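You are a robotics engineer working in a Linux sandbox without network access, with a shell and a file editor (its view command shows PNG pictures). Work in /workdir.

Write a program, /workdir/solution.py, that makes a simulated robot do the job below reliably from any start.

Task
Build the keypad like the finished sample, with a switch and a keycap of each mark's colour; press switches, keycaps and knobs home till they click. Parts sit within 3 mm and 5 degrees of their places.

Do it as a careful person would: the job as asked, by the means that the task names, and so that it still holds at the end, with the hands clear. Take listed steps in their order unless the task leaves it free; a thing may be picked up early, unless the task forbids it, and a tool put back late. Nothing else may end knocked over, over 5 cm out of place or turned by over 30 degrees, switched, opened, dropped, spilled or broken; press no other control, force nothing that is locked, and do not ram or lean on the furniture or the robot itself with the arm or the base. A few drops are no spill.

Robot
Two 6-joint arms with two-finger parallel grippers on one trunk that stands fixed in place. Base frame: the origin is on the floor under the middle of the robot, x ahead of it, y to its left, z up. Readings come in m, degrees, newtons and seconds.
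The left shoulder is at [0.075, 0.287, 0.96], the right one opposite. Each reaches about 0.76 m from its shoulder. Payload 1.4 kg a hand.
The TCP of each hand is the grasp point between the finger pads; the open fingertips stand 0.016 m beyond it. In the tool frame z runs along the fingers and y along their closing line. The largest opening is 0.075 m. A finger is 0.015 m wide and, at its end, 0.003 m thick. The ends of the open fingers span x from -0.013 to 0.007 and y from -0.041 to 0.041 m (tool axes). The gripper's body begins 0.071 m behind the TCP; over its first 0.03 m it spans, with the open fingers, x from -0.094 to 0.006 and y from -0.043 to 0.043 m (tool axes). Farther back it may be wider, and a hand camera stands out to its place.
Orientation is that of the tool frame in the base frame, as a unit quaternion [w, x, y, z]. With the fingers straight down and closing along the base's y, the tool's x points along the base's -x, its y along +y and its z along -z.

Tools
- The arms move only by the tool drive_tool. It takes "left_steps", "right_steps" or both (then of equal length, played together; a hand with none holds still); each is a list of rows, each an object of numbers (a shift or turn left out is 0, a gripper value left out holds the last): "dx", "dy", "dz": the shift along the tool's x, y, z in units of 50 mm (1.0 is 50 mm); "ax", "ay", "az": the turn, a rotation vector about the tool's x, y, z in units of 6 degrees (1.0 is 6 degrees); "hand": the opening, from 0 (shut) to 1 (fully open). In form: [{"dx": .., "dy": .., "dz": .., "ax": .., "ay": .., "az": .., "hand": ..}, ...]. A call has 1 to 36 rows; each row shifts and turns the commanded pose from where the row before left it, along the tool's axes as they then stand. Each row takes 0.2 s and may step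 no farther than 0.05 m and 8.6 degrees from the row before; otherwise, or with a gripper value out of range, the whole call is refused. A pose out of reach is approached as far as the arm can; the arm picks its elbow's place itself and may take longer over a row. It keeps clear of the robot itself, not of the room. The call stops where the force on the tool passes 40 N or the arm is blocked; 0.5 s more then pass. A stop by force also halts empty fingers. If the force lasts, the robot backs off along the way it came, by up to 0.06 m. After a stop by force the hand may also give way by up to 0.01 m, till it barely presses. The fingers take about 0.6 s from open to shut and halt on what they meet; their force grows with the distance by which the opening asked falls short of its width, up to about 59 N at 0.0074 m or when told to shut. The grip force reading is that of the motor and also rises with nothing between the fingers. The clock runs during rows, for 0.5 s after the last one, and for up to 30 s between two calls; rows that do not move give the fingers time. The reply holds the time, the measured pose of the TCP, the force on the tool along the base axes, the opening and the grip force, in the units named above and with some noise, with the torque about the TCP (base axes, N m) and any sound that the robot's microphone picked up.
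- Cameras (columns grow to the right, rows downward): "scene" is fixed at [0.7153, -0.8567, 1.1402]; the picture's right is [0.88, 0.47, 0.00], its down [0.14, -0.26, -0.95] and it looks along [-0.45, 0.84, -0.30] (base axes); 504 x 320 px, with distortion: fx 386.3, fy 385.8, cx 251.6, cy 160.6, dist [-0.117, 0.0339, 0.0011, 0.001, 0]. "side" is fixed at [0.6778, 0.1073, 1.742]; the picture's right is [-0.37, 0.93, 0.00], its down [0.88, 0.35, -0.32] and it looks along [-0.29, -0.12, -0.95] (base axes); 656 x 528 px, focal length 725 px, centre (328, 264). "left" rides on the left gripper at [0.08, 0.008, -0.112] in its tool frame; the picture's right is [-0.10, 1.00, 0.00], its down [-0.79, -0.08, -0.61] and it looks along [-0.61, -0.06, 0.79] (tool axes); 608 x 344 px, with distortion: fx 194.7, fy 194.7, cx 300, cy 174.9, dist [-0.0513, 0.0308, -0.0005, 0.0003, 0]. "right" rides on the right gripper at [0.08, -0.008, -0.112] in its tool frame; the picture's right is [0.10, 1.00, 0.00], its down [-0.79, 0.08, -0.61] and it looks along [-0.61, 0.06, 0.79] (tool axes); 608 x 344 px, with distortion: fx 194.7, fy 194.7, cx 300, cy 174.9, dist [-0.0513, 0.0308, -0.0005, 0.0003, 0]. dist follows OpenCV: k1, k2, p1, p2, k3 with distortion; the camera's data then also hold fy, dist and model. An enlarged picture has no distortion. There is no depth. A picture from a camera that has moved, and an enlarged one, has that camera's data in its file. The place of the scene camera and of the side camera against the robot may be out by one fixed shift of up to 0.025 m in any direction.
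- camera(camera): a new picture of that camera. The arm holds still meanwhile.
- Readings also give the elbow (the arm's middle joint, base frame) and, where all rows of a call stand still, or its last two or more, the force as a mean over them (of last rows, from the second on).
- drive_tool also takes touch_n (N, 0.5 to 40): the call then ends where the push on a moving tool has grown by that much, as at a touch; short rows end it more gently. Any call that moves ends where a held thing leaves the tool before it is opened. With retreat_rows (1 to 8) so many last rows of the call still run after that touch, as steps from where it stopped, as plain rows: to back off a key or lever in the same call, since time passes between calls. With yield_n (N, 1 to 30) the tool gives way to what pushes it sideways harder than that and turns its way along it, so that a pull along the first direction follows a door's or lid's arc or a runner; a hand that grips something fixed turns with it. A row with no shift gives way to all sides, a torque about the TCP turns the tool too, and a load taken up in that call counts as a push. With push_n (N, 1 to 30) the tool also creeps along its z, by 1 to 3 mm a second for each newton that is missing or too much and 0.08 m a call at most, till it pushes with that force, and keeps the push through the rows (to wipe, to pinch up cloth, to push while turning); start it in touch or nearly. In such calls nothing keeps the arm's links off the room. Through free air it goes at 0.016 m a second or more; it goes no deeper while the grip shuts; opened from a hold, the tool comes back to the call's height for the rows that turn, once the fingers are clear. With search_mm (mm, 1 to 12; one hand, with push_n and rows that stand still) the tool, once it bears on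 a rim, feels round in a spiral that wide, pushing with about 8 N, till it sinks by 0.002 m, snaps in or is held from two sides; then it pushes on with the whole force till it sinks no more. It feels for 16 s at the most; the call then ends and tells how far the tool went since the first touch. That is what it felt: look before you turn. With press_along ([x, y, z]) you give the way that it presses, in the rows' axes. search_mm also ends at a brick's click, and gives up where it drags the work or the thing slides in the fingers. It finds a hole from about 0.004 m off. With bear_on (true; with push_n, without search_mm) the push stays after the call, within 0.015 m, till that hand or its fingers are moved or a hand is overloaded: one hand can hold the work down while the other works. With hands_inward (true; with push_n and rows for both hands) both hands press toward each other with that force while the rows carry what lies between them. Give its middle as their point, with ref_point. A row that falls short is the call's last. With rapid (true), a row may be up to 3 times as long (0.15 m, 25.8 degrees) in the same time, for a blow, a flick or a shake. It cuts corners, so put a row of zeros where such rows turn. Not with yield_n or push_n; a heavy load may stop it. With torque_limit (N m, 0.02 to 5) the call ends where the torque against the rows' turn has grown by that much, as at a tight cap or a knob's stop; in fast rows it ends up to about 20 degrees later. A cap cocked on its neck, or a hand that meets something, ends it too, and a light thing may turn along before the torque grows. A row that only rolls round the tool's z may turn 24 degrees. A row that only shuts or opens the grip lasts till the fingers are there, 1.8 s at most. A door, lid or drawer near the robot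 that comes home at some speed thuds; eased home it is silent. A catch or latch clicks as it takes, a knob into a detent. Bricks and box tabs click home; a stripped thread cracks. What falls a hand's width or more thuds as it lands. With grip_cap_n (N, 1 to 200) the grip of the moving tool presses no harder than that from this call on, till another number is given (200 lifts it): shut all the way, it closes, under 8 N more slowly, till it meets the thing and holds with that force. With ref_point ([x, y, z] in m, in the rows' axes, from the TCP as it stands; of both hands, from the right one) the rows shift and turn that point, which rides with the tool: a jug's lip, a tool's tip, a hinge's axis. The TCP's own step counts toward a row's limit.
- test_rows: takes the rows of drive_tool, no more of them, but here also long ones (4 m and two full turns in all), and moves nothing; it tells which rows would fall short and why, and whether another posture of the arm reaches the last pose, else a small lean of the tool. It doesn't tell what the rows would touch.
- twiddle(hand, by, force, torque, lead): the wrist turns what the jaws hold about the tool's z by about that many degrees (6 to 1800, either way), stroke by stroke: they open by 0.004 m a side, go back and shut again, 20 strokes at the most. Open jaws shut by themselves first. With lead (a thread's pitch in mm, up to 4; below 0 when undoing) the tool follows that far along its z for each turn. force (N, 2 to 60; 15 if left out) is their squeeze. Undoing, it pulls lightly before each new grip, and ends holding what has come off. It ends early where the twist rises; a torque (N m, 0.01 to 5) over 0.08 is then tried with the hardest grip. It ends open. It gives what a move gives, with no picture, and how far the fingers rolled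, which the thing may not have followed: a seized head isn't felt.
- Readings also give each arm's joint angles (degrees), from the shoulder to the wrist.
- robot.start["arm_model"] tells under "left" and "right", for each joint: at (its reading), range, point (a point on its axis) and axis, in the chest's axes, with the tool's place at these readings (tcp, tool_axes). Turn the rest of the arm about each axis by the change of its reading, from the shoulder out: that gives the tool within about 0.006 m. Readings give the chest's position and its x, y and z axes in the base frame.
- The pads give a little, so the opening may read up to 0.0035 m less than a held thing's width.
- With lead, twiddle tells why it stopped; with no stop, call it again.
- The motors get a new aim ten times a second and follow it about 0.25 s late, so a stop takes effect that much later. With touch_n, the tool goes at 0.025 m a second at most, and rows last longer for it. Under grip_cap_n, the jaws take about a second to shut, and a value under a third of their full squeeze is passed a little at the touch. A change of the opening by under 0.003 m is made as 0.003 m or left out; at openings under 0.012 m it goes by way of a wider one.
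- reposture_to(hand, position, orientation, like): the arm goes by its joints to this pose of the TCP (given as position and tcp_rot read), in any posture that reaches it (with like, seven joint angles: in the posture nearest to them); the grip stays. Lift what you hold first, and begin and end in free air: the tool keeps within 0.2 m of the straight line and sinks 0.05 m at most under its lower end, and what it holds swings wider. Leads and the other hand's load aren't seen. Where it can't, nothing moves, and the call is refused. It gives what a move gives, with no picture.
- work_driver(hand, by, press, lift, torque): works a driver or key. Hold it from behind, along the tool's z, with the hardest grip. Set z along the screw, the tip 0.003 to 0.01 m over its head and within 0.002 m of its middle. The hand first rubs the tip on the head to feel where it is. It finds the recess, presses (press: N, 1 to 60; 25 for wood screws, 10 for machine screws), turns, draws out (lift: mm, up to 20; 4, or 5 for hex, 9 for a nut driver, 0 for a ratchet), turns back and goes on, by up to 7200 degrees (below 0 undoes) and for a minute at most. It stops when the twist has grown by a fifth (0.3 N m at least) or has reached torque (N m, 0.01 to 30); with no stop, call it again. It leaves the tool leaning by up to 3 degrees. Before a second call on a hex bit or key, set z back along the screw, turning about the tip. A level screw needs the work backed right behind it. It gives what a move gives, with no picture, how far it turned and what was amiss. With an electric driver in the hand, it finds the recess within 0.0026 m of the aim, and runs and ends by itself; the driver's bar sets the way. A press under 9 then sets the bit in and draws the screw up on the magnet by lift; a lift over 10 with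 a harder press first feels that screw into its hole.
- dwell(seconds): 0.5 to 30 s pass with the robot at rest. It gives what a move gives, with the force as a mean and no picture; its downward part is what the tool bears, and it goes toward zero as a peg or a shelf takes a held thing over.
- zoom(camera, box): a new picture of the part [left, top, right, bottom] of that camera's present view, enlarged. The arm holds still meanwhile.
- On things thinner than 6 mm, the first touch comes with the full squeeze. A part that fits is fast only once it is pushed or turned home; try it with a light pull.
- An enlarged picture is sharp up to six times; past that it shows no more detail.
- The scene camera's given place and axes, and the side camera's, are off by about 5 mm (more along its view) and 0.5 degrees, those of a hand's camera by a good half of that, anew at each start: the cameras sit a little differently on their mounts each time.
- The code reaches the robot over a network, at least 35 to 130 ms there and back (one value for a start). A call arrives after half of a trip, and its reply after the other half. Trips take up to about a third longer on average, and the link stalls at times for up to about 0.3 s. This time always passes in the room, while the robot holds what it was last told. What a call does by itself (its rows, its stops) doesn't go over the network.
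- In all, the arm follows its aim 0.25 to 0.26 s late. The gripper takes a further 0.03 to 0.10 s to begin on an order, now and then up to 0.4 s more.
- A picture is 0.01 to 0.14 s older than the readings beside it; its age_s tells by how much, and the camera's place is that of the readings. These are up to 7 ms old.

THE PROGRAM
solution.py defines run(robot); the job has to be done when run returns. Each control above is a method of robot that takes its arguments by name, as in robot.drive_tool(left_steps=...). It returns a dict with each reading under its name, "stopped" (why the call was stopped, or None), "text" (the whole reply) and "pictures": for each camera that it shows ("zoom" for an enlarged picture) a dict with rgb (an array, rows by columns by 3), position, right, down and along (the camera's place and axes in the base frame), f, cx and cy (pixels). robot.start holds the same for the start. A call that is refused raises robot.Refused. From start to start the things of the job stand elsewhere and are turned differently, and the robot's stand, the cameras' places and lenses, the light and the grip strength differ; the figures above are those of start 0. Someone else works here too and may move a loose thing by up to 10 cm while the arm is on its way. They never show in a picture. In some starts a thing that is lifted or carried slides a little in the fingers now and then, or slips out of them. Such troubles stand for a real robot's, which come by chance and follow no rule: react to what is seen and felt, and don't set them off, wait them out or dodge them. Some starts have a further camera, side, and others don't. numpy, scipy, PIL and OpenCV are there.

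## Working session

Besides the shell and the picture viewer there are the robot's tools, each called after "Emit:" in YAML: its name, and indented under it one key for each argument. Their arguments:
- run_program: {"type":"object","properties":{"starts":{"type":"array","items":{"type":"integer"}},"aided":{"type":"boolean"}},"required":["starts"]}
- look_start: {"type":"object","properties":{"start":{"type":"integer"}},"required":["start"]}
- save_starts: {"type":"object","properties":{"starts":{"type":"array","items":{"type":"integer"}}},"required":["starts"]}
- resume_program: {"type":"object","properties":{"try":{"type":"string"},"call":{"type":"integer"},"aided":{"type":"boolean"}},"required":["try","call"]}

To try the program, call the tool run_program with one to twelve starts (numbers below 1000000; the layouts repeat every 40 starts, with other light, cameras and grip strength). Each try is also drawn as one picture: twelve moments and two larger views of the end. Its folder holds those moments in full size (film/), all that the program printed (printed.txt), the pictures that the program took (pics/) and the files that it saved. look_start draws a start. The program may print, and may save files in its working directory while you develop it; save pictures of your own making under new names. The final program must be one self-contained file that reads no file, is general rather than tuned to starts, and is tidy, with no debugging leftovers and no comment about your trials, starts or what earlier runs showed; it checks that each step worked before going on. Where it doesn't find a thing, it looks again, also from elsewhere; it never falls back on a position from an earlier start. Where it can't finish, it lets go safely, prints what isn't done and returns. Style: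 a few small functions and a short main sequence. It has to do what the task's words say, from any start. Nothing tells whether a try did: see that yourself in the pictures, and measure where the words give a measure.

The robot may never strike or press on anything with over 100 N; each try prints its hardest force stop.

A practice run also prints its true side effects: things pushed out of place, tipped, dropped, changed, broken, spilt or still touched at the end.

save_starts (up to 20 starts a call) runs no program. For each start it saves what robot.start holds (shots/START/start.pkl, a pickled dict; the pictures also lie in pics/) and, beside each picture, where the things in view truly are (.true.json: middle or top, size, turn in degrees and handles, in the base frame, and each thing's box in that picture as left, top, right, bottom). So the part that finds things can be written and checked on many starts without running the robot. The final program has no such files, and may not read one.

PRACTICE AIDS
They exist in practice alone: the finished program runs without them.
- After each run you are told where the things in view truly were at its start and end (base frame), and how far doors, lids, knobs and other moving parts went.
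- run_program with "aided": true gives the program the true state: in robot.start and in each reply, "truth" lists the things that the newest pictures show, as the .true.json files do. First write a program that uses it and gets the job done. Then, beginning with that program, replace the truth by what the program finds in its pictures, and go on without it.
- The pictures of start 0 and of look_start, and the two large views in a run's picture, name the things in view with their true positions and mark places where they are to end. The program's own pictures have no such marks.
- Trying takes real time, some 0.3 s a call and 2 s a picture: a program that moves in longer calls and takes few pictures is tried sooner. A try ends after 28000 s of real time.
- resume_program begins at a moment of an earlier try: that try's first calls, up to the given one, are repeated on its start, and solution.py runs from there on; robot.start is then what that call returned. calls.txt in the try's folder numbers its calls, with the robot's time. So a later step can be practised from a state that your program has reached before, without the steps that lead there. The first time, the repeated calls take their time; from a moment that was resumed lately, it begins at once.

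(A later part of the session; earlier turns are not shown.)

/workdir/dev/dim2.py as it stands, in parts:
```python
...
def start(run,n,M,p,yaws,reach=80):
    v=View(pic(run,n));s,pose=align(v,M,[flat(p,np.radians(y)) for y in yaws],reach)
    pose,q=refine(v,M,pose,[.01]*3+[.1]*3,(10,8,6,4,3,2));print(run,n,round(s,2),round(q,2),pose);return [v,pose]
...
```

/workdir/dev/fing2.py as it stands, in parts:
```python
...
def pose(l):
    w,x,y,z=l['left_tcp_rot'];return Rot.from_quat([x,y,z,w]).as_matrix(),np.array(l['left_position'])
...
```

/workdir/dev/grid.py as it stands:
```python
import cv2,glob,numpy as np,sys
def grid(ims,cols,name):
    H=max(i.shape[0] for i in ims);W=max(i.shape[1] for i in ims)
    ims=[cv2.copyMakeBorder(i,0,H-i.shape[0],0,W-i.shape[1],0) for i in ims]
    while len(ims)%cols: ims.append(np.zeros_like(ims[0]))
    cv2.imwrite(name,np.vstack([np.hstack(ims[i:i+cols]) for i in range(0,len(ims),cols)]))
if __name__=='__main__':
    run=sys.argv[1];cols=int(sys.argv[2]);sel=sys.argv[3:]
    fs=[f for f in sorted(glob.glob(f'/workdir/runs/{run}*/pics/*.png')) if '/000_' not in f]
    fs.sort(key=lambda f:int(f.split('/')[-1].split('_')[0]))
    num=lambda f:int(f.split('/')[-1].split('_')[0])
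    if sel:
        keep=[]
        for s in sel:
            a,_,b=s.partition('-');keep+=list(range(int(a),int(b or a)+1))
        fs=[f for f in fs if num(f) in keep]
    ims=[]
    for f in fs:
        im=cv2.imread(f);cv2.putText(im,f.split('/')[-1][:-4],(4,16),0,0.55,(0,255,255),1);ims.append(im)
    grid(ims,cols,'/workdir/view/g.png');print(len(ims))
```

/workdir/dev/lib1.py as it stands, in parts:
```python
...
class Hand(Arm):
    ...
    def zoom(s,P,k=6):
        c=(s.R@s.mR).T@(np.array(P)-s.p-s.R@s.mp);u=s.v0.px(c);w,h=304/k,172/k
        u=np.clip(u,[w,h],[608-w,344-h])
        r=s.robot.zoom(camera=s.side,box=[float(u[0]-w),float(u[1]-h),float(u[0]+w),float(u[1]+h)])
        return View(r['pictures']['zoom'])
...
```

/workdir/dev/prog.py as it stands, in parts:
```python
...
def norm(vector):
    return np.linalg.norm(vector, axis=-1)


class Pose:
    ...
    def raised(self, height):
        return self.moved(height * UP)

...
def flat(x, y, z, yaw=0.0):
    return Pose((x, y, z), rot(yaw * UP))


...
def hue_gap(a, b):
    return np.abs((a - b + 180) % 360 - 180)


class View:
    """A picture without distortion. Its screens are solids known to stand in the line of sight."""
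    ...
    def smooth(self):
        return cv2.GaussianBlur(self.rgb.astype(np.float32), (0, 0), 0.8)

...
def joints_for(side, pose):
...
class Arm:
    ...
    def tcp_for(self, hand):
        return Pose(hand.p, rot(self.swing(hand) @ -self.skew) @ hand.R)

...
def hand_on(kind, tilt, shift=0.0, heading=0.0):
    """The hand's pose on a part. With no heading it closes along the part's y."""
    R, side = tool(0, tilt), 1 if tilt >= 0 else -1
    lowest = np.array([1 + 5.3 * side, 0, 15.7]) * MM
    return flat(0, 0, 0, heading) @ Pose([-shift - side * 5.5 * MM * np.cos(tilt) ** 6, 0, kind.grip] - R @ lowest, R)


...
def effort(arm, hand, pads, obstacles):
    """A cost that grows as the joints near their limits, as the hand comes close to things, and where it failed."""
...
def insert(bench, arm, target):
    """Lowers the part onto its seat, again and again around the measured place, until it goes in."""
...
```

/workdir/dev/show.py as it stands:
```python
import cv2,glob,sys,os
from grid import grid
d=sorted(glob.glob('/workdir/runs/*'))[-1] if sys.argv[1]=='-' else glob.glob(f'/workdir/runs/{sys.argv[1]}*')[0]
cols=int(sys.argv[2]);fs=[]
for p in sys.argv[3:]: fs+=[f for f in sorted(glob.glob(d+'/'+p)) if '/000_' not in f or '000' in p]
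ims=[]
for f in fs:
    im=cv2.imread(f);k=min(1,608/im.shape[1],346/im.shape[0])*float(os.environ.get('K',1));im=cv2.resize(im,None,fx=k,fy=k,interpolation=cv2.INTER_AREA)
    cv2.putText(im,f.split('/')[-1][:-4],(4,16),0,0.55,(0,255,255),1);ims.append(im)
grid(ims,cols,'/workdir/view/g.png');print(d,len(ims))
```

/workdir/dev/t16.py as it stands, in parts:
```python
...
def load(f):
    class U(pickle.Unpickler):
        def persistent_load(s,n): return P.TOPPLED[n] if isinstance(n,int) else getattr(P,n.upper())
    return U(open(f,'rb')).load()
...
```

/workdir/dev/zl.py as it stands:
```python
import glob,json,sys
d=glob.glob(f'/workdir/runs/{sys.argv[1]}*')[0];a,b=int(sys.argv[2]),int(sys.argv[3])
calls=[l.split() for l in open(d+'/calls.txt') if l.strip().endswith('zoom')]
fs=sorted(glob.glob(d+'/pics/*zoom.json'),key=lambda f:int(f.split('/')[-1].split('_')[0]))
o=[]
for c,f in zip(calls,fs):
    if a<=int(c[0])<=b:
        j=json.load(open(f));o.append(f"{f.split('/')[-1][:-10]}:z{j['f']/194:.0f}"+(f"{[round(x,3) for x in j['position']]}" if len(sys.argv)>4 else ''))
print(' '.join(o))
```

View /workdir/view/g.png

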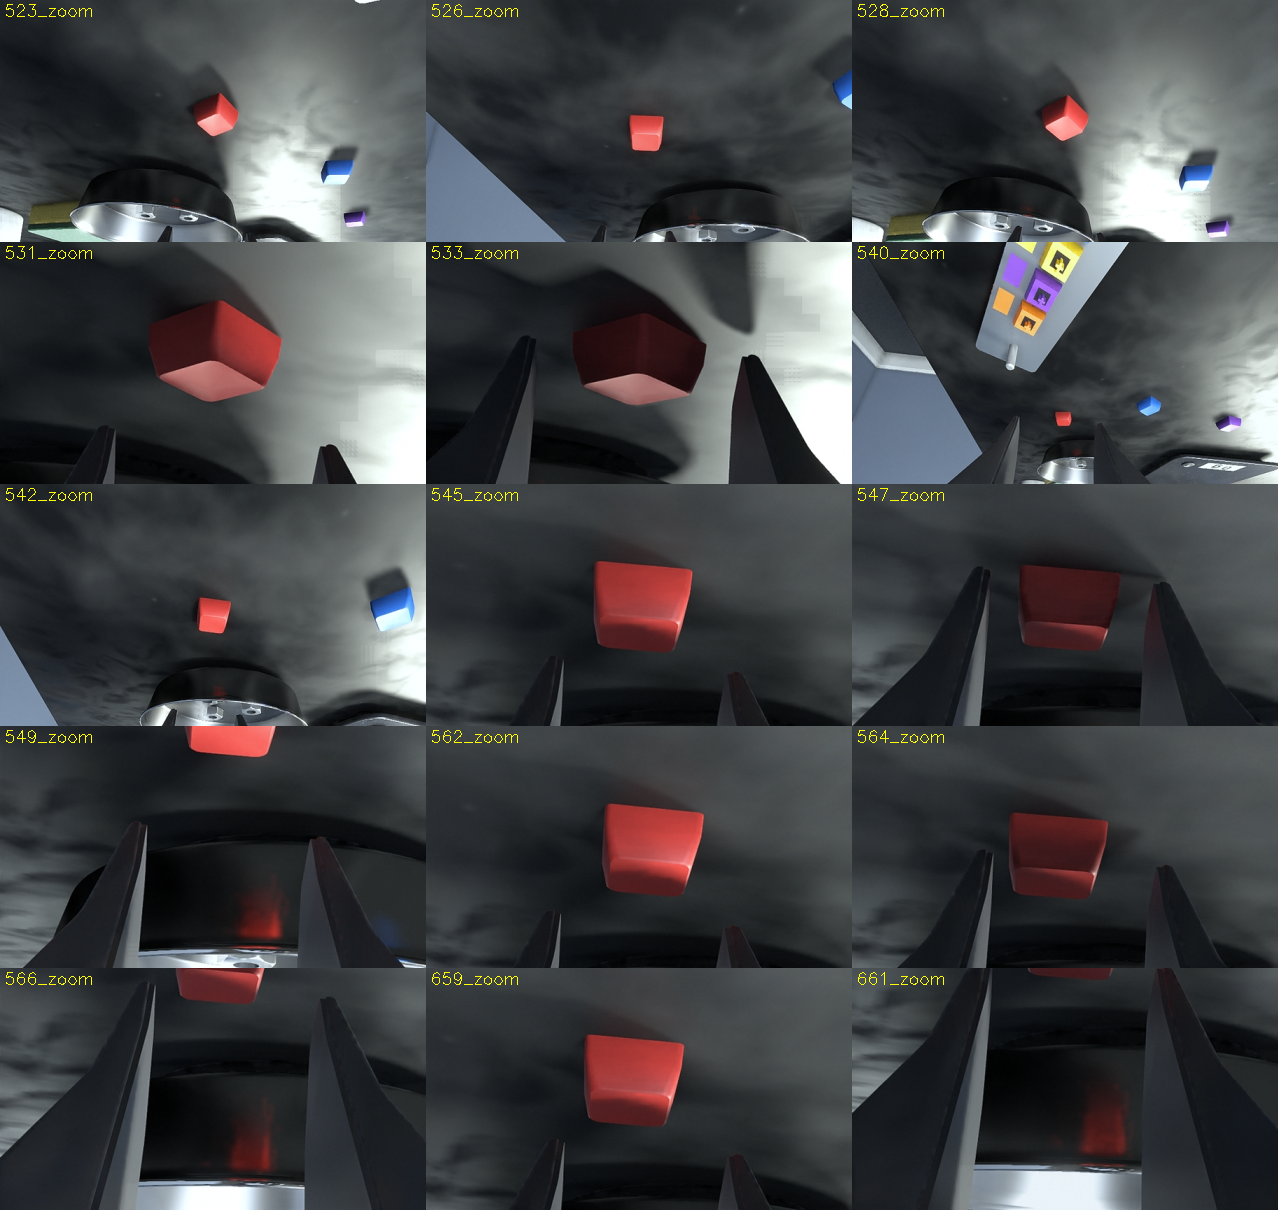

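```bash
cd /workdir/dev; cat > an1.py <<'EOF'
import json,sys,cv2,numpy as np,prog as P
from scipy.spatial.transform import Rotation
np.set_printoptions(precision=1,suppress=True,linewidth=170)
d='/workdir/runs/048_start9033/pics/'
j=json.load(open(d+'542_zoom.json'));print(j)
for n in sys.argv[1:]:
    j=json.load(open(d+n+'_zoom.json'));rgb=cv2.imread(d+n+'_zoom.png')[:,:,::-1].copy()
    R=Rotation.from_matrix(np.array([j['right'],j['down'],j['along']]).T).as_matrix()
    v=P.View({**j,'rgb':rgb},P.Pose(j['position'],R))
    m=(P.hue_gap(v.hues,2)<14)&(v.smooth[...,0]>60)
    k,lab,st,mid=cv2.connectedComponentsWithStats(m.astype('u1'));i=1+st[1:,4].argmax()
    ray=R@np.r_[mid[i]-v.centre,v.f];ray/=np.linalg.norm(ray)
    cen=R@np.r_[v.size/2-v.centre,v.f];cen/=np.linalg.norm(cen)
    dist=0.018*v.f/st[i,2]
    print(n,'cam',v.pose.p*1000,'axis elev',np.degrees(np.arcsin(R[2,2])).round(1),'ray elev',np.degrees(np.arcsin(ray[2])).round(1),'centre elev',np.degrees(np.arcsin(cen[2])).round(1),'at',(v.pose.p+ray*dist)*1000)
EOF
python3 an1.py 526 542 545 547 549 559 562 564 566 574 577 579 656 659 661 712 714 716 719 721
```

```text
{'position': [0.5219, -0.1626, 0.8684], 'right': [-0.3106, 0.9473, -0.0784], 'down': [0.2364, 0.1569, 0.9588], 'along': [0.9207, 0.2793, -0.2727], 'f': 419.4, 'cx': 294.0, 'cy': 382.4, 'age_s': 0.042}
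526 cam [ 510.5 -110.   861. ] axis elev -14.7 ray elev -39.6 centre elev -41.2 at [ 623.5 -125.3  766.7]
542 cam [ 521.9 -162.6  868.4] axis elev -15.8 ray elev -40.8 centre elev -42.3 at [ 634.  -130.3  767.8]
545 cam [ 531.7 -153.8  825.1] axis elev -18.2 ray elev -30.0 centre elev -30.0 at [ 655.1 -123.5  751.7]
547 cam [ 536.9 -155.6  808.5] axis elev -18.7 ray elev -25.5 centre elev -24.4 at [ 682.6 -116.6  736.4]
549 cam [ 529.7 -156.1  824.6] axis elev -22.2 ray elev -36.1 centre elev -28.7 at [ 654.9 -121.9  729.9]
559 cam [ 528.  -164.2  863.7] axis elev -15.1 ray elev -40.6 centre elev -41.9 at [ 635.1 -130.3  767.3]
562 cam [ 533.1 -156.3  826.1] axis elev -17.8 ray elev -30.5 centre elev -30.5 at [ 651.6 -123.1  753.7]
564 cam [ 536.8 -153.6  816.9] axis elev -18.9 ray elev -27.0 centre elev -27.4 at [ 663.7 -121.   750.3]
566 cam [ 526.9 -156.5  818.3] axis elev -23.2 ray elev -31.2 centre elev -23.9 at [ 663.5 -121.5  732.7]
574 cam [ 517.8 -151.4  867.9] axis elev -15.3 ray elev -40.5 centre elev -42.0 at [ 637.6 -127.3  763.7]
577 cam [ 530.9 -155.9  824.2] axis elev -17.7 ray elev -29.8 centre elev -29.6 at [ 653.4 -124.1  751.8]
579 cam [ 541.6 -157.3  815. ] axis elev -18.5 ray elev -34.7 centre elev -27.8 at [ 655.1 -124.   733. ]
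656 cam [ 521.9 -157.5  878.2] axis elev -19.4 ray elev -42.7 centre elev -45.5 at [ 638.5 -126.9  766.9]
659 cam [ 531.7 -154.   824.8] axis elev -17.7 ray elev -30.1 centre elev -29.5 at [ 654.3 -123.8  751.6]
661 cam [ 532.9 -157.   798.7] axis elev -21.6 ray elev -17.3 centre elev -20.3 at [824.6 -59.9 702.9]
712 cam [ 531.6 -151.8  823.2] axis elev -17.5 ray elev -29.7 centre elev -29.3 at [ 654.  -123.4  751.5]
714 cam [ 534.8 -156.9  811.6] axis elev -19.8 ray elev -23.0 centre elev -25.2 at [ 668.  -119.   752.7]
716 cam [ 540.8 -154.1  842. ] axis elev -18.0 ray elev -37.1 centre elev -35.1 at [ 648.4 -124.3  757.5]
719 cam [ 529.2 -155.7  827.9] axis elev -21.0 ray elev -28.3 centre elev -29.9 at [ 665.2 -121.   752.2]
721 cam [ 538.7 -156.7  824.6] axis elev -17.9 ray elev -30.3 centre elev -27.7 at [ 656.7 -123.5  752.9]
```

```bash
cd /workdir; cp solution.py dev/sol_048.py; cat > solution.py <<'EOF'
import sys; sys.path.insert(0,'/workdir/dev')
import numpy as np, prog as P
def run(robot):
    print(robot.start['text'])
    print(robot.start.get('arm_model'))
EOF
```

```text
(no output)
```

Emit:
resume_program:
  try: "048_start9033"
  call: 497

```text
start 9033: the program ran to its end; ended at 912 s after 0 calls; force stops 0; side effects: none; picture: runs/049_start9033/film.png
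truly, at the start (base frame, m): keypad case middle [0.542, 0.035, 0.768], turned -85.0 degrees; keypad bezel middle [0.455, 0.07, 0.754], turned -90.0 degrees; green key switch middle [0.567, 0.158, 0.758], turned -62.0 degrees; green keycap middle [0.382, 0.107, 0.755], turned -8.0 degrees; red key switch middle [0.485, 0.413, 0.758], turned 160.0 degrees; red keycap middle [0.649, -0.126, 0.755], turned -93.0 degrees; blue key switch middle [0.423, 0.258, 0.758], turned 123.0 degrees; blue keycap middle [0.618, -0.031, 0.755], turned -121.0 degrees; yellow key switch middle [0.489, 0.219, 0.758], turned -142.0 degrees; yellow keycap middle [0.456, -0.054, 0.755], turned 40.0 degrees; purple key switch middle [0.495, 0.366, 0.758], turned -151.0 degrees; purple keycap middle [0.635, 0.073, 0.755], turned 81.0 degrees; orange key switch middle [0.628, 0.131, 0.758], turned 98.0 degrees; orange keycap middle [0.404, -0.203, 0.755], turned -133.0 degrees; brass knob middle [0.406, 0.007, 0.758], turned -108.0 degrees; brass knob middle [0.461, -0.114, 0.758], turned -170.0 degrees
truly, at the end (base frame, m): keypad case middle [0.479, -0.135, 0.768], turned -25.0 degrees; keypad bezel middle [0.455, 0.07, 0.754], turned -90.0 degrees; green key switch middle [0.436, -0.115, 0.769], turned 156.0 degrees; green keycap middle [0.436, -0.115, 0.777], turned -115.0 degrees; red key switch middle [0.453, -0.123, 0.769], turned 155.0 degrees; red keycap middle [0.661, -0.118, 0.755], turned -77.0 degrees; blue key switch middle [0.47, -0.131, 0.769], turned 67.0 degrees; blue keycap middle [0.618, -0.031, 0.755], turned -121.0 degrees; yellow key switch middle [0.487, -0.139, 0.769], turned 156.0 degrees; yellow keycap middle [0.393, -0.154, 0.755], turned -59.0 degrees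; purple key switch middle [0.505, -0.147, 0.769], turned 66.0 degrees; purple keycap middle [0.635, 0.073, 0.755], turned 81.0 degrees; orange key switch middle [0.522, -0.155, 0.769], turned -25.0 degrees; orange keycap middle [0.404, -0.203, 0.755], turned -133.0 degrees; brass knob middle [0.406, 0.007, 0.758], turned -108.0 degrees; brass knob middle [0.451, -0.185, 0.758], turned 101.0 degrees
time_s: 911.5
left_position: [0.2689, 0.4627, 0.9511]
left_tcp_rot: [-0.026, 0.003, 1.0, 0.001]
left_ft_force: [0.9, 0.4, -0.4]
left_torque: [0.03, 0.0, -0.01]
left_width: 0.0263
left_grasp_force: 0.0
left_joint angles: [-31.8, 8.9, 0.0, 102.2, 71.4, 91.7, -32.1]
left_elbow: [0.112, 0.3319, 1.2209]
right_position: [0.6509, -0.1219, 0.7698]
right_tcp_rot: [0.26, -0.106, 0.959, 0.022]
right_ft_force: [1.5, 0.8, -1.1]
right_torque: [-0.03, 0.09, 0.01]
right_width: 0.029
right_grasp_force: 0.1
right_joint angles: [17.3, 83.9, 0.0, 17.3, 48.7, 93.1, 3.9]
right_elbow: [0.3302, -0.2159, 0.9879]
right hand out of reach, approached as far as the arm can: row 3 (row 3: the arm is stretched; short by 0.007 m and 0.0 degrees)
right joints allow a turn about the tool's z of: [110.0, -120.0]
chest position: [-0.0, -0.0001, 0.96]
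chest axes: [[1.0, 0.0, 0.0], [0.0, 1.0, 0.0], [0.0, 0.0, 1.0]]
{'left': {'at': [15.91, 13.21, 0.0, 92.5, 74.58, 89.76, 15.88], 'range': [[-148.0, 173.0], [-88.0, 118.0], [0.0, 0.0], [2.0, 175.0], [-88.0, 88.0], [2.0, 178.0], [-118.0, 118.0]], 'point': [[0.06, 0.3, -0.0409], [0.0792, 0.2945, 0.0], [0.0792, 0.2945, 0.0], [0.1372, 0.278, 0.257], [0.3797, 0.2088, 0.2484], [0.4173, 0.1981, 0.1742], [0.3791, 0.2089, 0.1391]], 'axis': [[0.0, 0.0, -1.0], [0.2741, 0.9617, 0.0], [0.0, 0.0, 0.0], [0.2741, 0.9617, 0.0], [0.2741, 0.9617, 0.0], [0.9617, -0.2741, -0.005], [0.006, 0.0027, 1.0]], 'slides': [False, False, False, False, False, False, False], 'tcp': [0.3343, 0.2085, 0.0084], 'tool_axes': [[-1.0, 0.0005, 0.006], [0.0005, 1.0, -0.0027], [-0.006, -0.0027, -1.0]]}, 'right': {'at': [41.19, 12.07, 0.0, 81.42, 87.79, 89.78, 40.98], 'range': [[-148.0, 173.0], [-88.0, 118.0], [0.0, 0.0], [2.0, 175.0], [-88.0, 88.0], [2.0, 178.0], [-118.0, 118.0]], 'point': [[0.06, -0.3, -0.0409], [0.075, -0.2868, 0.0], [0.075, -0.2868, 0.0], [0.1166, -0.2504, 0.2582], [0.3034, -0.087, 0.3031], [0.3319, -0.0621, 0.2282], [0.3015, -0.0885, 0.1938]], 'axis': [[0.0, 0.0, 1.0], [-0.6585, 0.7526, 0.0], [0.0, 0.0, 0.0], [-0.6585, 0.7526, 0.0], [-0.6585, 0.7526, 0.0], [-0.7524, -0.6583, 0.0225], [-0.0195, -0.0119, -0.9997]], 'slides': [False, False, False, False, False, False, False], 'tcp': [0.2549, -0.0903, 0.0637], 'tool_axes': [[-0.9998, -0.0035, 0.0195], [-0.0037, 0.9999, -0.0118], [-0.0195, -0.0119, -0.9997]]}}
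```

```bash
cd /workdir/dev; cat > an2.py <<'EOF'
import numpy as np,prog as P,types
np.set_printoptions(precision=1,suppress=True,linewidth=170)
class A(P.Arm):
    def __init__(s,side,skew): s.side=side;s.skew=np.radians(skew);s.balked=[]
for skew in ([0,0,0],[0,3,0],[0,-3,0]):
  a=A('right',skew)
  for (x,y,yaw) in ((0.649,-0.126,-3),(0.661,-0.118,13)):
    print('skew',skew,x,y,yaw)
    for z in (0.75,):
      for tilt in (24,28,32,36,40,44,48,52):
        o=[]
        for head in (0,45):
            hand=P.flat(x,y,z,np.radians(yaw))@P.hand_on(P.KEYCAP,np.radians(tilt),heading=np.radians(head))
            tcp=a.tcp_for(hand);q=np.degrees([P.joints_for('right',tcp.raised(h)) for h in (0,P.HOVER)])
            low=(hand@P.BULK)[:,2].min()-0.75
            o.append(f'elbow {q[:,2]} w {q[:,3]} low {low*1000:.0f} effort {P.effort(a,hand,P.NO_PADS,[]):.1f}')
        print('  ',tilt,' | '.join(o))
EOF
python3 an2.py
```

```text
skew [0, 0, 0] 0.649 -0.126 -3
   24 elbow [13.8 13.8] w [58.7 64.8] low 63 effort 81.1 | elbow [13.8 13.8] w [59.7 65.7] low 63 effort 81.1
   28 elbow [13.8 13.8] w [54.6 60.8] low 53 effort 81.1 | elbow [13.8 13.8] w [55.8 62. ] low 53 effort 81.1
   32 elbow [36.6 25.3] w [38.6 50.9] low 44 effort 43.7 | elbow [31.5 13.8] w [42.6 58.1] low 44 effort 81.1
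   36 elbow [50.2 44.9] w [27.2 36.6] low 34 effort 6.4 | elbow [46.7 40.6] w [30.5 40.3] low 34 effort 11.6
   40 elbow [59.9 56.2] w [17.6 26.4] low 24 effort 0.0 | elbow [56.7 52.7] w [20.9 29.8] low 24 effort 0.8
   44 elbow [67.6 64.9] w [ 8.7 17.2] low 14 effort 0.0 | elbow [64.6 61.7] w [12.1 20.7] low 14 effort 0.0
   48 elbow [74.1 72.3] w [0.2 8.5] low 4 effort 16.6 | elbow [71.2 69.1] w [ 3.7 12.1] low 4 effort 16.6
   52 elbow [79.7 78.6] w [-8.1  0.1] low -6 effort 44.0 | elbow [76.8 75.5] w [-4.5  3.7] low -6 effort 44.0
skew [0, 0, 0] 0.661 -0.118 13
   24 elbow [13.8 13.8] w [57.2 63.2] low 63 effort 81.1 | elbow [13.8 13.8] w [63.3 69.1] low 63 effort 81.1
   28 elbow [13.8 13.8] w [52.9 59. ] low 53 effort 81.1 | elbow [13.8 13.8] w [60.1 66. ] low 53 effort 81.1
   32 elbow [23.3 13.8] w [43.5 54.7] low 44 effort 81.1 | elbow [13.8 13.8] w [56.7 62.8] low 44 effort 81.1
   36 elbow [44.5 38.2] w [28.  37.8] low 34 effort 15.4 | elbow [13.8 13.8] w [53.1 59.4] low 34 effort 81.1
   40 elbow [56.  52.1] w [17.2 26.1] low 24 effort 1.0 | elbow [23.9 13.8] w [44.2 55.8] low 24 effort 81.1
   44 elbow [64.7 62. ] w [ 7.7 16.1] low 14 effort 0.0 | elbow [40.2 34. ] w [31.8 41.5] low 14 effort 22.9
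   48 elbow [71.9 70.1] w [-1.3  7. ] low 4 effort 16.6 | elbow [49.6 46. ] w [22.7 31.2] low 4 effort 21.9
   52 elbow [77.9 76.9] w [-9.9 -1.7] low -6 effort 44.0 | elbow [56.6 54.4] w [14.3 22.4] low -6 effort 44.3
skew [0, 3, 0] 0.649 -0.126 -3
   24 elbow [13.8 13.8] w [55.5 61.7] low 63 effort 81.1 | elbow [13.8 13.8] w [56.5 62.7] low 63 effort 81.1
   28 elbow [32.  13.8] w [41.9 57.7] low 53 effort 81.1 | elbow [26.7 13.8] w [45.8 58.8] low 53 effort 81.1
   32 elbow [47.6 41.5] w [29.6 39.3] low 44 effort 10.4 | elbow [44.4 37.6] w [32.6 42.7] low 44 effort 16.4
   36 elbow [57.8 53.8] w [19.7 28.7] low 34 effort 0.5 | elbow [55.  50.6] w [22.8 31.8] low 34 effort 1.8
   40 elbow [65.9 63. ] w [10.8 19.4] low 24 effort 0.0 | elbow [63.2 60. ] w [13.9 22.6] low 24 effort 0.0
   44 elbow [72.7 70.6] w [ 2.2 10.7] low 14 effort 0.0 | elbow [70.  67.7] w [ 5.6 14. ] low 14 effort 0.0
   48 elbow [78.4 77.1] w [-6.   2.3] low 4 effort 16.6 | elbow [75.7 74.2] w [-2.6  5.7] low 4 effort 16.6
   52 elbow [83.4 82.7] w [-14.2  -6. ] low -6 effort 44.0 | elbow [80.7 79.8] w [-10.5  -2.4] low -6 effort 44.0
skew [0, 3, 0] 0.661 -0.118 13
   24 elbow [13.8 13.8] w [54.  60.1] low 63 effort 81.1 | elbow [13.8 13.8] w [60.1 66.1] low 63 effort 81.1
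   28 elbow [13.8 13.8] w [49.5 55.8] low 53 effort 81.1 | elbow [13.8 13.8] w [56.9 62.9] low 53 effort 81.1
   32 elbow [40.4 32.5] w [31.3 41.8] low 44 effort 26.0 | elbow [13.8 13.8] w [53.4 59.6] low 44 effort 81.1
   36 elbow [53.1 48.7] w [20. 29.] low 34 effort 3.0 | elbow [23.7 13.8] w [44.7 56.1] low 34 effort 81.1
   40 elbow [62.4 59.4] w [10.2 18.7] low 24 effort 0.0 | elbow [40.1 33.4] w [32.4 42.4] low 24 effort 24.1
   44 elbow [69.9 67.9] w [1.1 9.4] low 14 effort 0.0 | elbow [49.5 45.5] w [23.5 32.2] low 14 effort 5.7
   48 elbow [76.2 75. ] w [-7.6  0.6] low 4 effort 16.6 | elbow [56.6 54. ] w [15.4 23.6] low 4 effort 17.0
   52 elbow [81.6 81. ] w [-16.   -7.9] low -6 effort 44.0 | elbow [62.3 60.7] w [ 7.7 15.5] low -6 effort 44.0
skew [0, -3, 0] 0.649 -0.126 -3
   24 elbow [13.8 13.8] w [61.8 67.8] low 63 effort 81.1 | elbow [13.8 13.8] w [62.8 68.7] low 63 effort 81.1
   28 elbow [13.8 13.8] w [57.8 63.9] low 53 effort 81.1 | elbow [13.8 13.8] w [59.  65.1] low 53 effort 81.1
   32 elbow [13.8 13.8] w [53.7 60. ] low 44 effort 81.1 | elbow [13.8 13.8] w [55.  61.3] low 44 effort 81.1
   36 elbow [40.4 31.9] w [35.7 46.6] low 34 effort 27.3 | elbow [35.4 23.1] w [39.8 52.5] low 34 effort 49.9
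   40 elbow [52.7 47.9] w [24.8 34. ] low 24 effort 3.6 | elbow [49.  43.5] w [28.4 37.9] low 24 effort 7.9
   44 elbow [61.9 58.5] w [15.4 24.1] low 14 effort 0.0 | elbow [58.5 54.8] w [18.9 27.7] low 14 effort 0.2
   48 elbow [69.3 66.9] w [ 6.5 15. ] low 4 effort 16.6 | elbow [66.1 63.4] w [10.1 18.6] low 4 effort 16.6
   52 elbow [75.6 73.9] w [-2.   6.3] low -6 effort 44.0 | elbow [72.4 70.6] w [ 1.7 10. ] low -6 effort 44.0
skew [0, -3, 0] 0.661 -0.118 13
   24 elbow [13.8 13.8] w [60.4 66.2] low 63 effort 81.1 | elbow [13.8 13.8] w [66.4 72. ] low 63 effort 81.1
   28 elbow [13.8 13.8] w [56.1 62.2] low 53 effort 81.1 | elbow [13.8 13.8] w [63.2 69. ] low 53 effort 81.1
   32 elbow [13.8 13.8] w [51.8 58. ] low 44 effort 81.1 | elbow [13.8 13.8] w [59.9 65.9] low 44 effort 81.1
   36 elbow [31.9 13.8] w [37.9 53.6] low 34 effort 81.1 | elbow [13.8 13.8] w [56.5 62.5] low 34 effort 81.1
   40 elbow [48.1 42.8] w [24.9 34.3] low 24 effort 8.8 | elbow [13.8 13.8] w [52.8 59. ] low 24 effort 81.1
   44 elbow [58.7 55.2] w [14.6 23.3] low 14 effort 0.1 | elbow [24.5 13.8] w [43.3 55.2] low 14 effort 81.1
   48 elbow [66.9 64.5] w [ 5.2 13.6] low 4 effort 16.6 | elbow [40.6 35. ] w [30.9 40.3] low 4 effort 37.7
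   52 elbow [73.8 72.2] w [-3.6  4.6] low -6 effort 44.0 | elbow [49.8 46.7] w [21.5 29.9] low -6 effort 48.6
```

```bash
cd /workdir/dev; grep reposture ../runs/048_start9012/calls.txt | tr '\n' ';'; echo; python3 zl.py 048_start9012 480 900 p
```

```text
656 1255.1 s reposture_to;711 1365.5 s reposture_to;828 1600.4 s reposture_to;
530:z2[0.379, -0.124, 0.947] 532:z2[0.278, -0.037, 1.009] 535:z2[0.512, -0.007, 0.939] 537:z2[0.381, 0.035, 0.916] 539:z2[0.368, 0.045, 0.895] 541:z2[0.324, -0.05, 0.906] 544:z6[0.377, 0.031, 0.862] 549:z2[0.339, -0.077, 0.906] 552:z3[0.488, -0.018, 0.964] 555:z3[0.457, -0.09, 0.967] 558:z6[0.448, -0.073, 0.924] 560:z6[0.457, -0.082, 0.907] 562:z6[0.463, -0.095, 0.904] 564:z6[0.466, -0.109, 0.9] 566:z6[0.474, -0.128, 0.89] 578:z3[0.467, -0.131, 0.964] 580:z3[0.447, -0.031, 0.961] 583:z6[0.447, -0.035, 0.923] 585:z6[0.452, -0.024, 0.903] 587:z6[0.457, -0.009, 0.898] 589:z6[0.462, 0.009, 0.891] 591:z6[0.462, 0.022, 0.884] 597:z2[0.366, -0.071, 0.892] 599:z3[0.453, -0.13, 0.961] 602:z6[0.453, -0.133, 0.908] 604:z6[0.455, -0.129, 0.894] 613:z3[0.453, -0.032, 0.975] 616:z6[0.464, -0.034, 0.924] 618:z6[0.465, -0.022, 0.903] 620:z6[0.47, -0.008, 0.899] 631:z3[0.468, -0.131, 0.964] 633:z3[0.456, -0.031, 0.96] 636:z6[0.455, -0.036, 0.923] 638:z6[0.461, -0.024, 0.905] 648:z3[0.454, -0.032, 0.974] 651:z6[0.461, -0.035, 0.922] 653:z6[0.465, -0.024, 0.904] 664:z3[0.452, -0.03, 0.973] 667:z6[0.459, -0.035, 0.924] 669:z6[0.466, -0.022, 0.903] 679:z3[0.469, -0.129, 0.965] 681:z3[0.459, -0.032, 0.961] 684:z6[0.458, -0.035, 0.922] 686:z6[0.462, -0.024, 0.904] 697:z3[0.455, -0.031, 0.974] 700:z6[0.46, -0.034, 0.924] 702:z6[0.465, -0.024, 0.904] 704:z6[0.47, -0.011, 0.899] 706:z6[0.475, 0.012, 0.888] 708:z6[0.477, 0.021, 0.907] 714:z2[0.373, -0.074, 0.891] 716:z3[0.458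, -0.032, 0.972] 719:z6[0.461, -0.035, 0.926] 721:z6[0.465, -0.024, 0.904] 732:z3[0.468, -0.132, 0.965] 734:z3[0.455, -0.033, 0.96] 737:z6[0.457, -0.036, 0.922] 739:z6[0.461, -0.024, 0.903] 749:z3[0.466, -0.131, 0.965] 751:z3[0.455, -0.033, 0.96] 754:z6[0.457, -0.036, 0.923] 756:z6[0.46, -0.025, 0.902] 758:z6[0.465, -0.011, 0.897] 761:z6[0.468, 0.013, 0.889] 763:z6[0.474, 0.025, 0.881] 765:z6[0.472, 0.027, 0.894] 771:z2[0.369, -0.075, 0.894] 773:z3[0.454, -0.033, 0.973] 776:z6[0.456, -0.036, 0.925] 778:z6[0.463, -0.024, 0.903] 788:z3[0.467, -0.134, 0.965] 790:z3[0.457, -0.034, 0.96] 793:z6[0.459, -0.038, 0.922] 795:z6[0.463, -0.025, 0.903] 806:z3[0.451, -0.037, 0.974] 809:z6[0.46, -0.037, 0.924] 811:z6[0.465, -0.026, 0.903] 813:z6[0.469, -0.013, 0.898] 815:z6[0.474, 0.011, 0.888] 820:z2[0.375, -0.08, 0.888] 822:z3[0.468, -0.133, 0.962] 824:z3[0.452, -0.034, 0.961] 827:z6[0.454, -0.037, 0.922] 829:z6[0.459, -0.026, 0.905] 840:z3[0.452, -0.035, 0.973] 843:z6[0.459, -0.037, 0.925] 845:z6[0.462, -0.027, 0.902] 847:z6[0.468, -0.013, 0.898] 849:z6[0.473, 0.01, 0.888] 854:z2[0.375, -0.079, 0.888] 856:z3[0.467, -0.136, 0.962] 858:z3[0.453, -0.036, 0.961] 861:z6[0.454, -0.04, 0.924] 863:z6[0.458, -0.029, 0.904] 873:z3[0.452, -0.033, 0.973] 876:z6[0.457, -0.037, 0.922] 878:z6[0.462, -0.025, 0.903] 881:z6[0.466, -0.011, 0.898] 883:z6[0.47, 0.011, 0.887] 885:z6[0.472, 0.024, 0.908] 891:z2[0.369, -0.076, 0.894] 893:z3[0.452, -0.032, 0.969] 896:z6[0.457, -0.036, 0.923] 898:z6[0.459, -0.024, 0.905] 908:z3[0.466, -0.131, 0.964] 910:z3[0.457, -0.033, 0.959] 913:z6[0.46, -0.037, 0.923] 915:z6[0.464, -0.026, 0.903] 917:z6[0.469, -0.012, 0.9] 928:z3[0.468, -0.13, 0.964] 930:z3[0.451, -0.033, 0.961] 933:z6[0.45, -0.036, 0.921] 935:z6[0.457, -0.025, 0.904] 945:z3[0.467, -0.132, 0.966] 947:z3[0.455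, -0.033, 0.96] 950:z6[0.458, -0.036, 0.921] 952:z6[0.462, -0.023, 0.904] 962:z3[0.465, -0.132, 0.966]
```

View /workdir/runs/048_start9012/film.png

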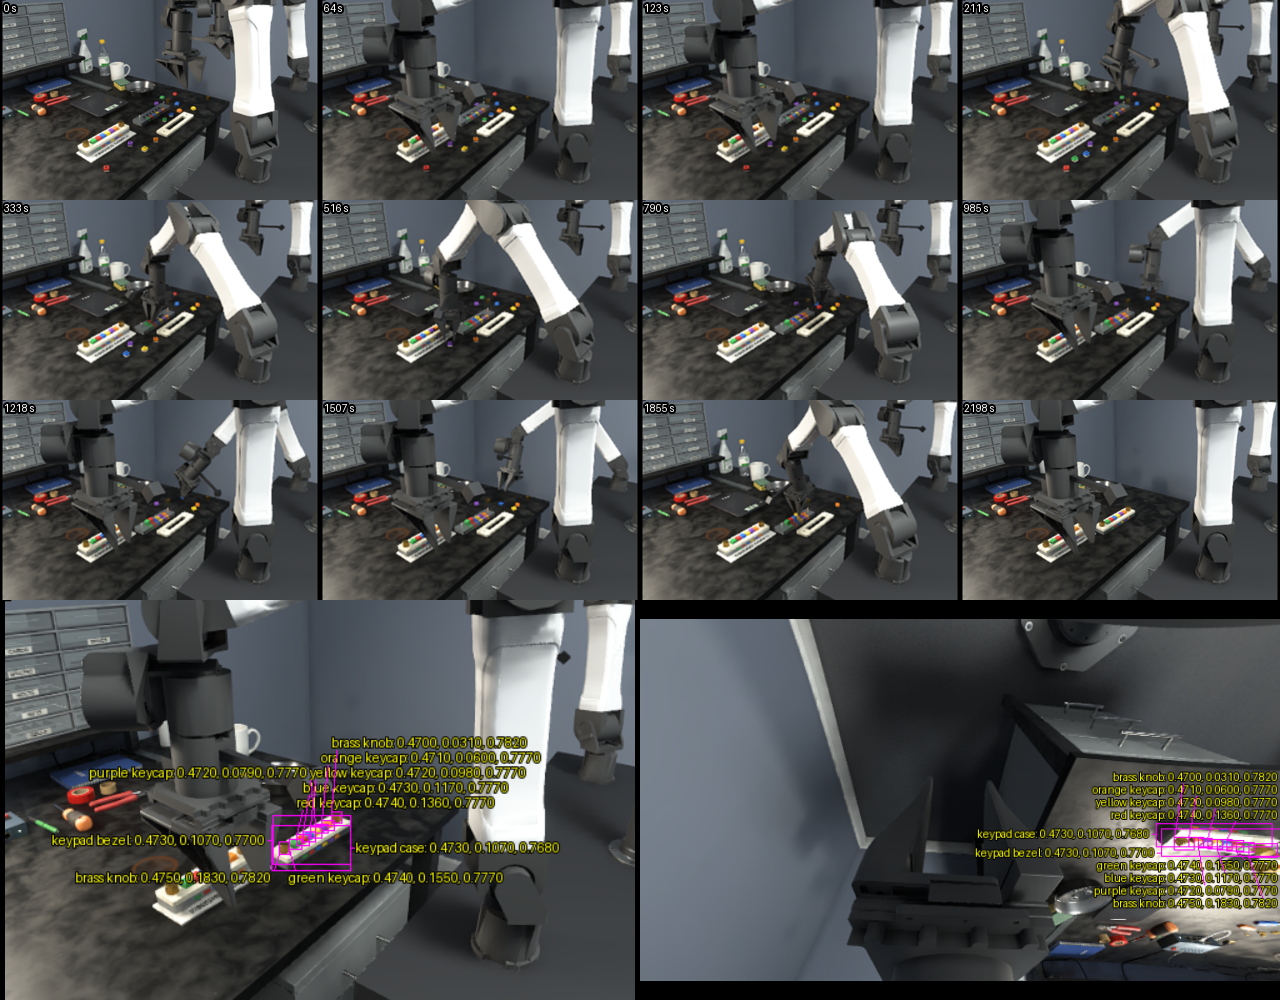

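```bash
cd /workdir/dev; K=0.7 python3 show.py 048_start9012 3 'pics/530_*png' 'pics/535_*png' 'pics/539_*png' 'pics/541_*png' 'pics/544_*png' 'pics/549_*png' 'pics/552_*png' 'pics/555_*png' 'pics/558_*png' 'pics/566_*png' 'pics/578_*png' 'pics/583_*png' 'pics/591_*png' 'pics/597_*png' 'pics/604_*png' 'pics/613_*png' 'pics/620_*png' 'pics/638_*png'
```

```text
/workdir/runs/048_start9012 18
```

View /workdir/view/g.png

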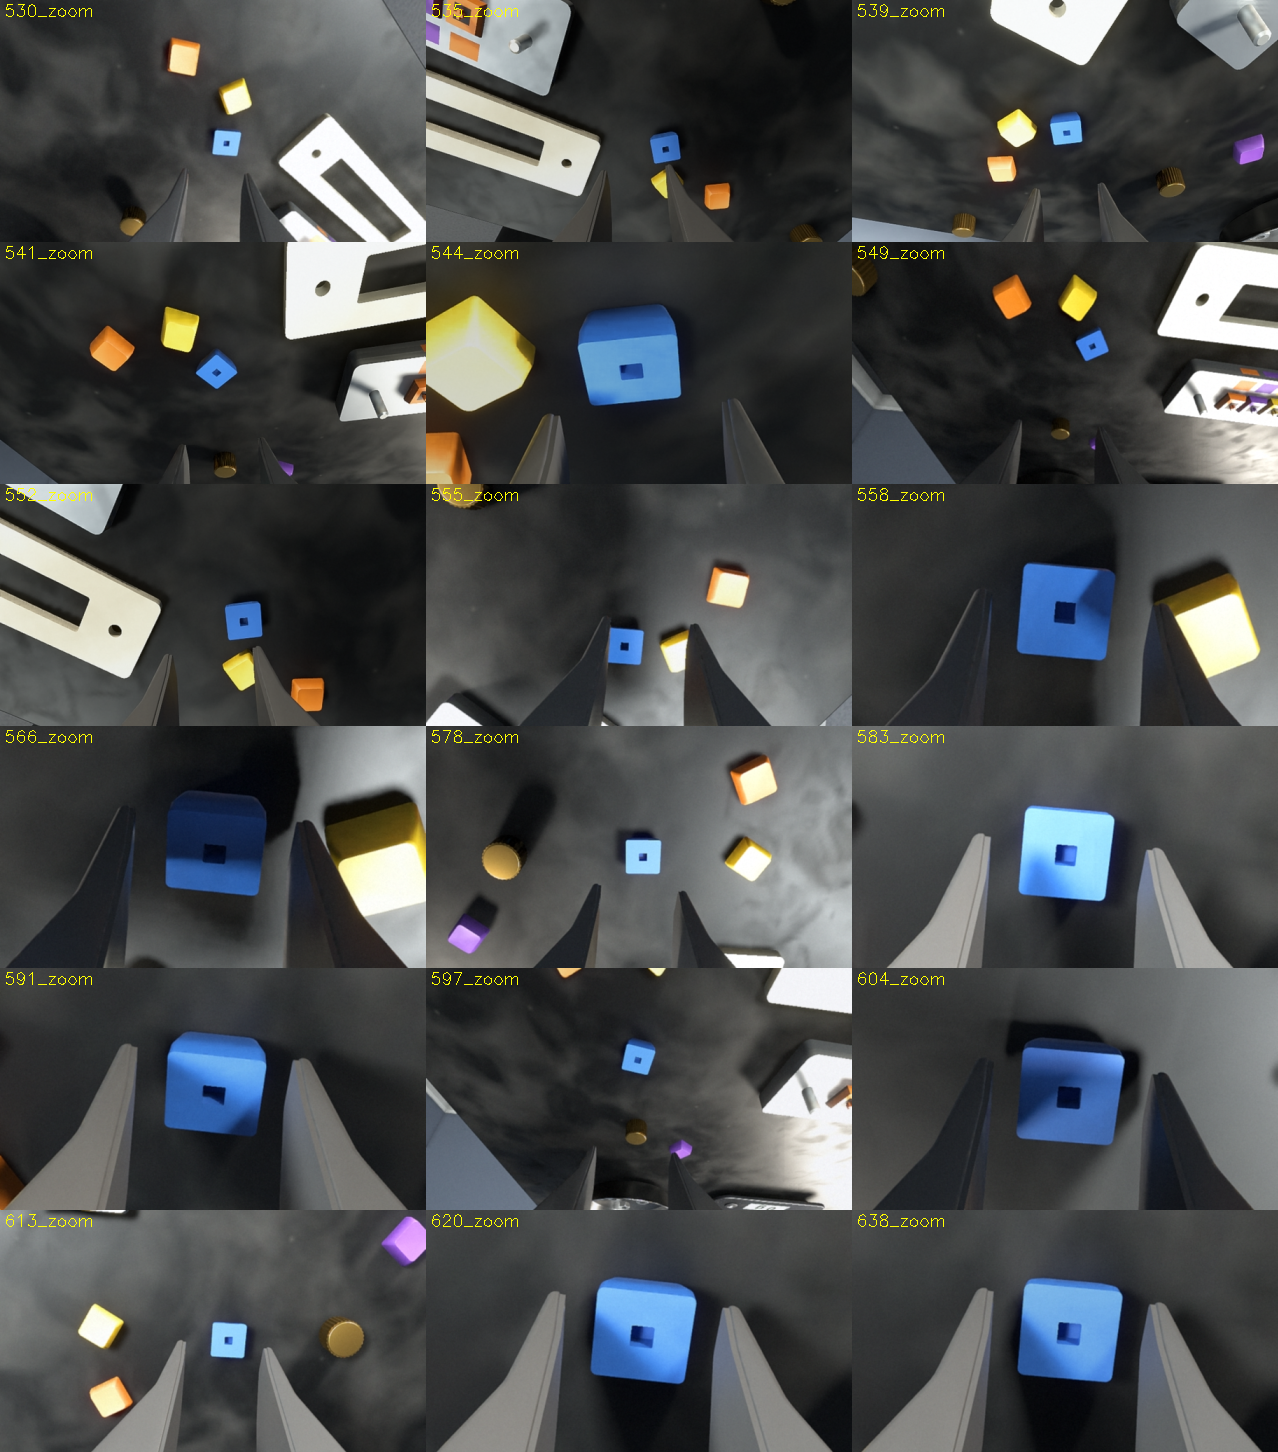

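```bash
cd /workdir/dev; python3 zl.py 048_start9012 300 480 p; echo; python3 zl.py 048_start9012 895 1000 p
```

```text
346:z4[0.478, 0.16, 0.941] 348:z2[0.393, 0.134, 0.929] 350:z4[0.392, 0.13, 0.903] 352:z4[0.393, 0.13, 0.897] 359:z4[0.392, 0.131, 0.93] 361:z2[0.34, 0.279, 0.933] 364:z6[0.339, 0.277, 0.889] 366:z6[0.342, 0.276, 0.872] 368:z6[0.342, 0.277, 0.873] 372:z2[0.48, 0.157, 0.928] 374:z4[0.476, 0.15, 0.905] 376:z4[0.48, 0.149, 0.895] 379:z4[0.479, 0.15, 0.885] 386:z4[0.478, 0.15, 0.932] 388:z2[0.386, 0.122, 0.92] 390:z4[0.387, 0.118, 0.895] 392:z4[0.39, 0.118, 0.89] 399:z4[0.386, 0.117, 0.921] 402:z2[0.468, -0.125, 0.892] 405:z6[0.467, -0.113, 0.848] 407:z6[0.462, -0.111, 0.825] 409:z6[0.459, -0.111, 0.824] 423:z2[0.368, 0.033, 0.912] 426:z6[0.369, 0.002, 0.861] 428:z6[0.372, 0.004, 0.85] 430:z6[0.371, 0.003, 0.848] 434:z2[0.474, 0.273, 0.897] 437:z4[0.481, 0.276, 0.883] 439:z4[0.484, 0.273, 0.874] 441:z4[0.484, 0.274, 0.867] 447:z4[0.482, 0.274, 0.907] 450:z2[0.455, -0.186, 0.913] 453:z6[0.466, -0.195, 0.868] 455:z6[0.453, -0.192, 0.841] 457:z6[0.452, -0.193, 0.846] 460:z6[0.451, -0.191, 0.846] 462:z6[0.452, -0.191, 0.849] 464:z6[0.453, -0.191, 0.845] 466:z6[0.452, -0.191, 0.847] 478:z2[0.372, 0.036, 0.909] 482:z6[0.368, 0.002, 0.862] 484:z6[0.372, 0.002, 0.85] 486:z6[0.371, 0.002, 0.848] 490:z2[0.473, 0.253, 0.897] 492:z4[0.48, 0.255, 0.885] 494:z4[0.483, 0.253, 0.875] 496:z4[0.482, 0.253, 0.867] 502:z4[0.48, 0.254, 0.907] 506:z2[0.466, -0.007, 0.946] 508:z2[0.402, -0.105, 0.912] 511:z6[0.405, -0.104, 0.883] 513:z6[0.395, -0.102, 0.857] 515:z6[0.394, -0.103, 0.86] 526:z2[0.49, -0.015, 0.948] 530:z2[0.379, -0.124, 0.947]

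962:z3[0.465, -0.132, 0.966] 965:z6[0.472, -0.165, 0.892] 967:z6[0.475, -0.167, 0.875] 977:z3[0.467, -0.161, 0.947] 980:z2[0.471, 0.067, 0.9] 983:z6[0.473, 0.054, 0.839] 985:z6[0.47, 0.052, 0.821] 987:z6[0.473, 0.051, 0.822] 991:z2[0.482, 0.253, 0.872] 993:z4[0.481, 0.249, 0.86] 995:z4[0.483, 0.249, 0.85] 997:z4[0.482, 0.249, 0.842] 1003:z4[0.478, 0.251, 0.881] 1005:z2[0.318, -0.016, 0.917] 1008:z6[0.312, -0.024, 0.868] 1010:z6[0.314, -0.024, 0.85] 1014:z2[0.48, 0.215, 0.899] 1016:z4[0.479, 0.213, 0.886] 1019:z4[0.48, 0.213, 0.875] 1021:z4[0.481, 0.211, 0.869] 1027:z4[0.479, 0.213, 0.91] 1030:z2[0.494, -0.135, 0.887] 1033:z6[0.498, -0.117, 0.847] 1035:z6[0.498, -0.119, 0.835] 1037:z6[0.5, -0.12, 0.834] 1050:z2[0.491, -0.013, 0.944] 1052:z2[0.371, 0.025, 0.915] 1055:z6[0.373, 0.021, 0.873] 1057:z6[0.375, 0.021, 0.855] 1059:z6[0.374, 0.021, 0.856] 1063:z2[0.479, 0.194, 0.906]
```

```bash
cd /workdir/dev; K=0.7 python3 show.py 048_start9012 3 'pics/506_*png' 'pics/508_*png' 'pics/511_*png' 'pics/513_*png' 'pics/515_*png' 'pics/526_*png' 'pics/952_*png' 'pics/962_*png' 'pics/965_*png' 'pics/967_*png' 'pics/977_*png' 'pics/980_*png'; python3 - <<'EOF'
import glob,json
d='/workdir/runs/048_start9012'
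calls=[l.split() for l in open(d+'/calls.txt')]
z=[c for c in calls if c[-1]=='zoom']
fs=sorted(glob.glob(d+'/pics/*zoom.json'),key=lambda f:int(f.split('/')[-1].split('_')[0]))
m={int(f.split('/')[-1].split('_')[0]):int(c[0]) for c,f in zip(z,fs)}
print({k:v for k,v in m.items() if 500<=k<=560})
for c in calls[m[515]-1:m[526]]: print(c)
EOF
```

```text
/workdir/runs/048_start9012 12
{502: 454, 506: 457, 508: 459, 511: 462, 513: 464, 515: 466, 526: 477, 530: 480, 532: 482, 535: 485, 537: 487, 539: 489, 541: 491, 544: 494, 549: 498, 552: 501, 555: 504, 558: 507, 560: 509}
['466', '853.8', 's', 'zoom']
['467', '854.8', 's', 'drive_tool']
['468', '856.8', 's', 'drive_tool']
['469', '861.0', 's', 'drive_tool']
['470', '863.0', 's', 'drive_tool']
['471', '864.1', 's', 'drive_tool']
['472', '865.1', 's', 'drive_tool']
['473', '866.1', 's', 'drive_tool']
['474', '868.1', 's', 'drive_tool']
['475', '874.2', 's', 'drive_tool']
['476', '879.0', 's', 'drive_tool']
['477', '879.1', 's', 'zoom']
```

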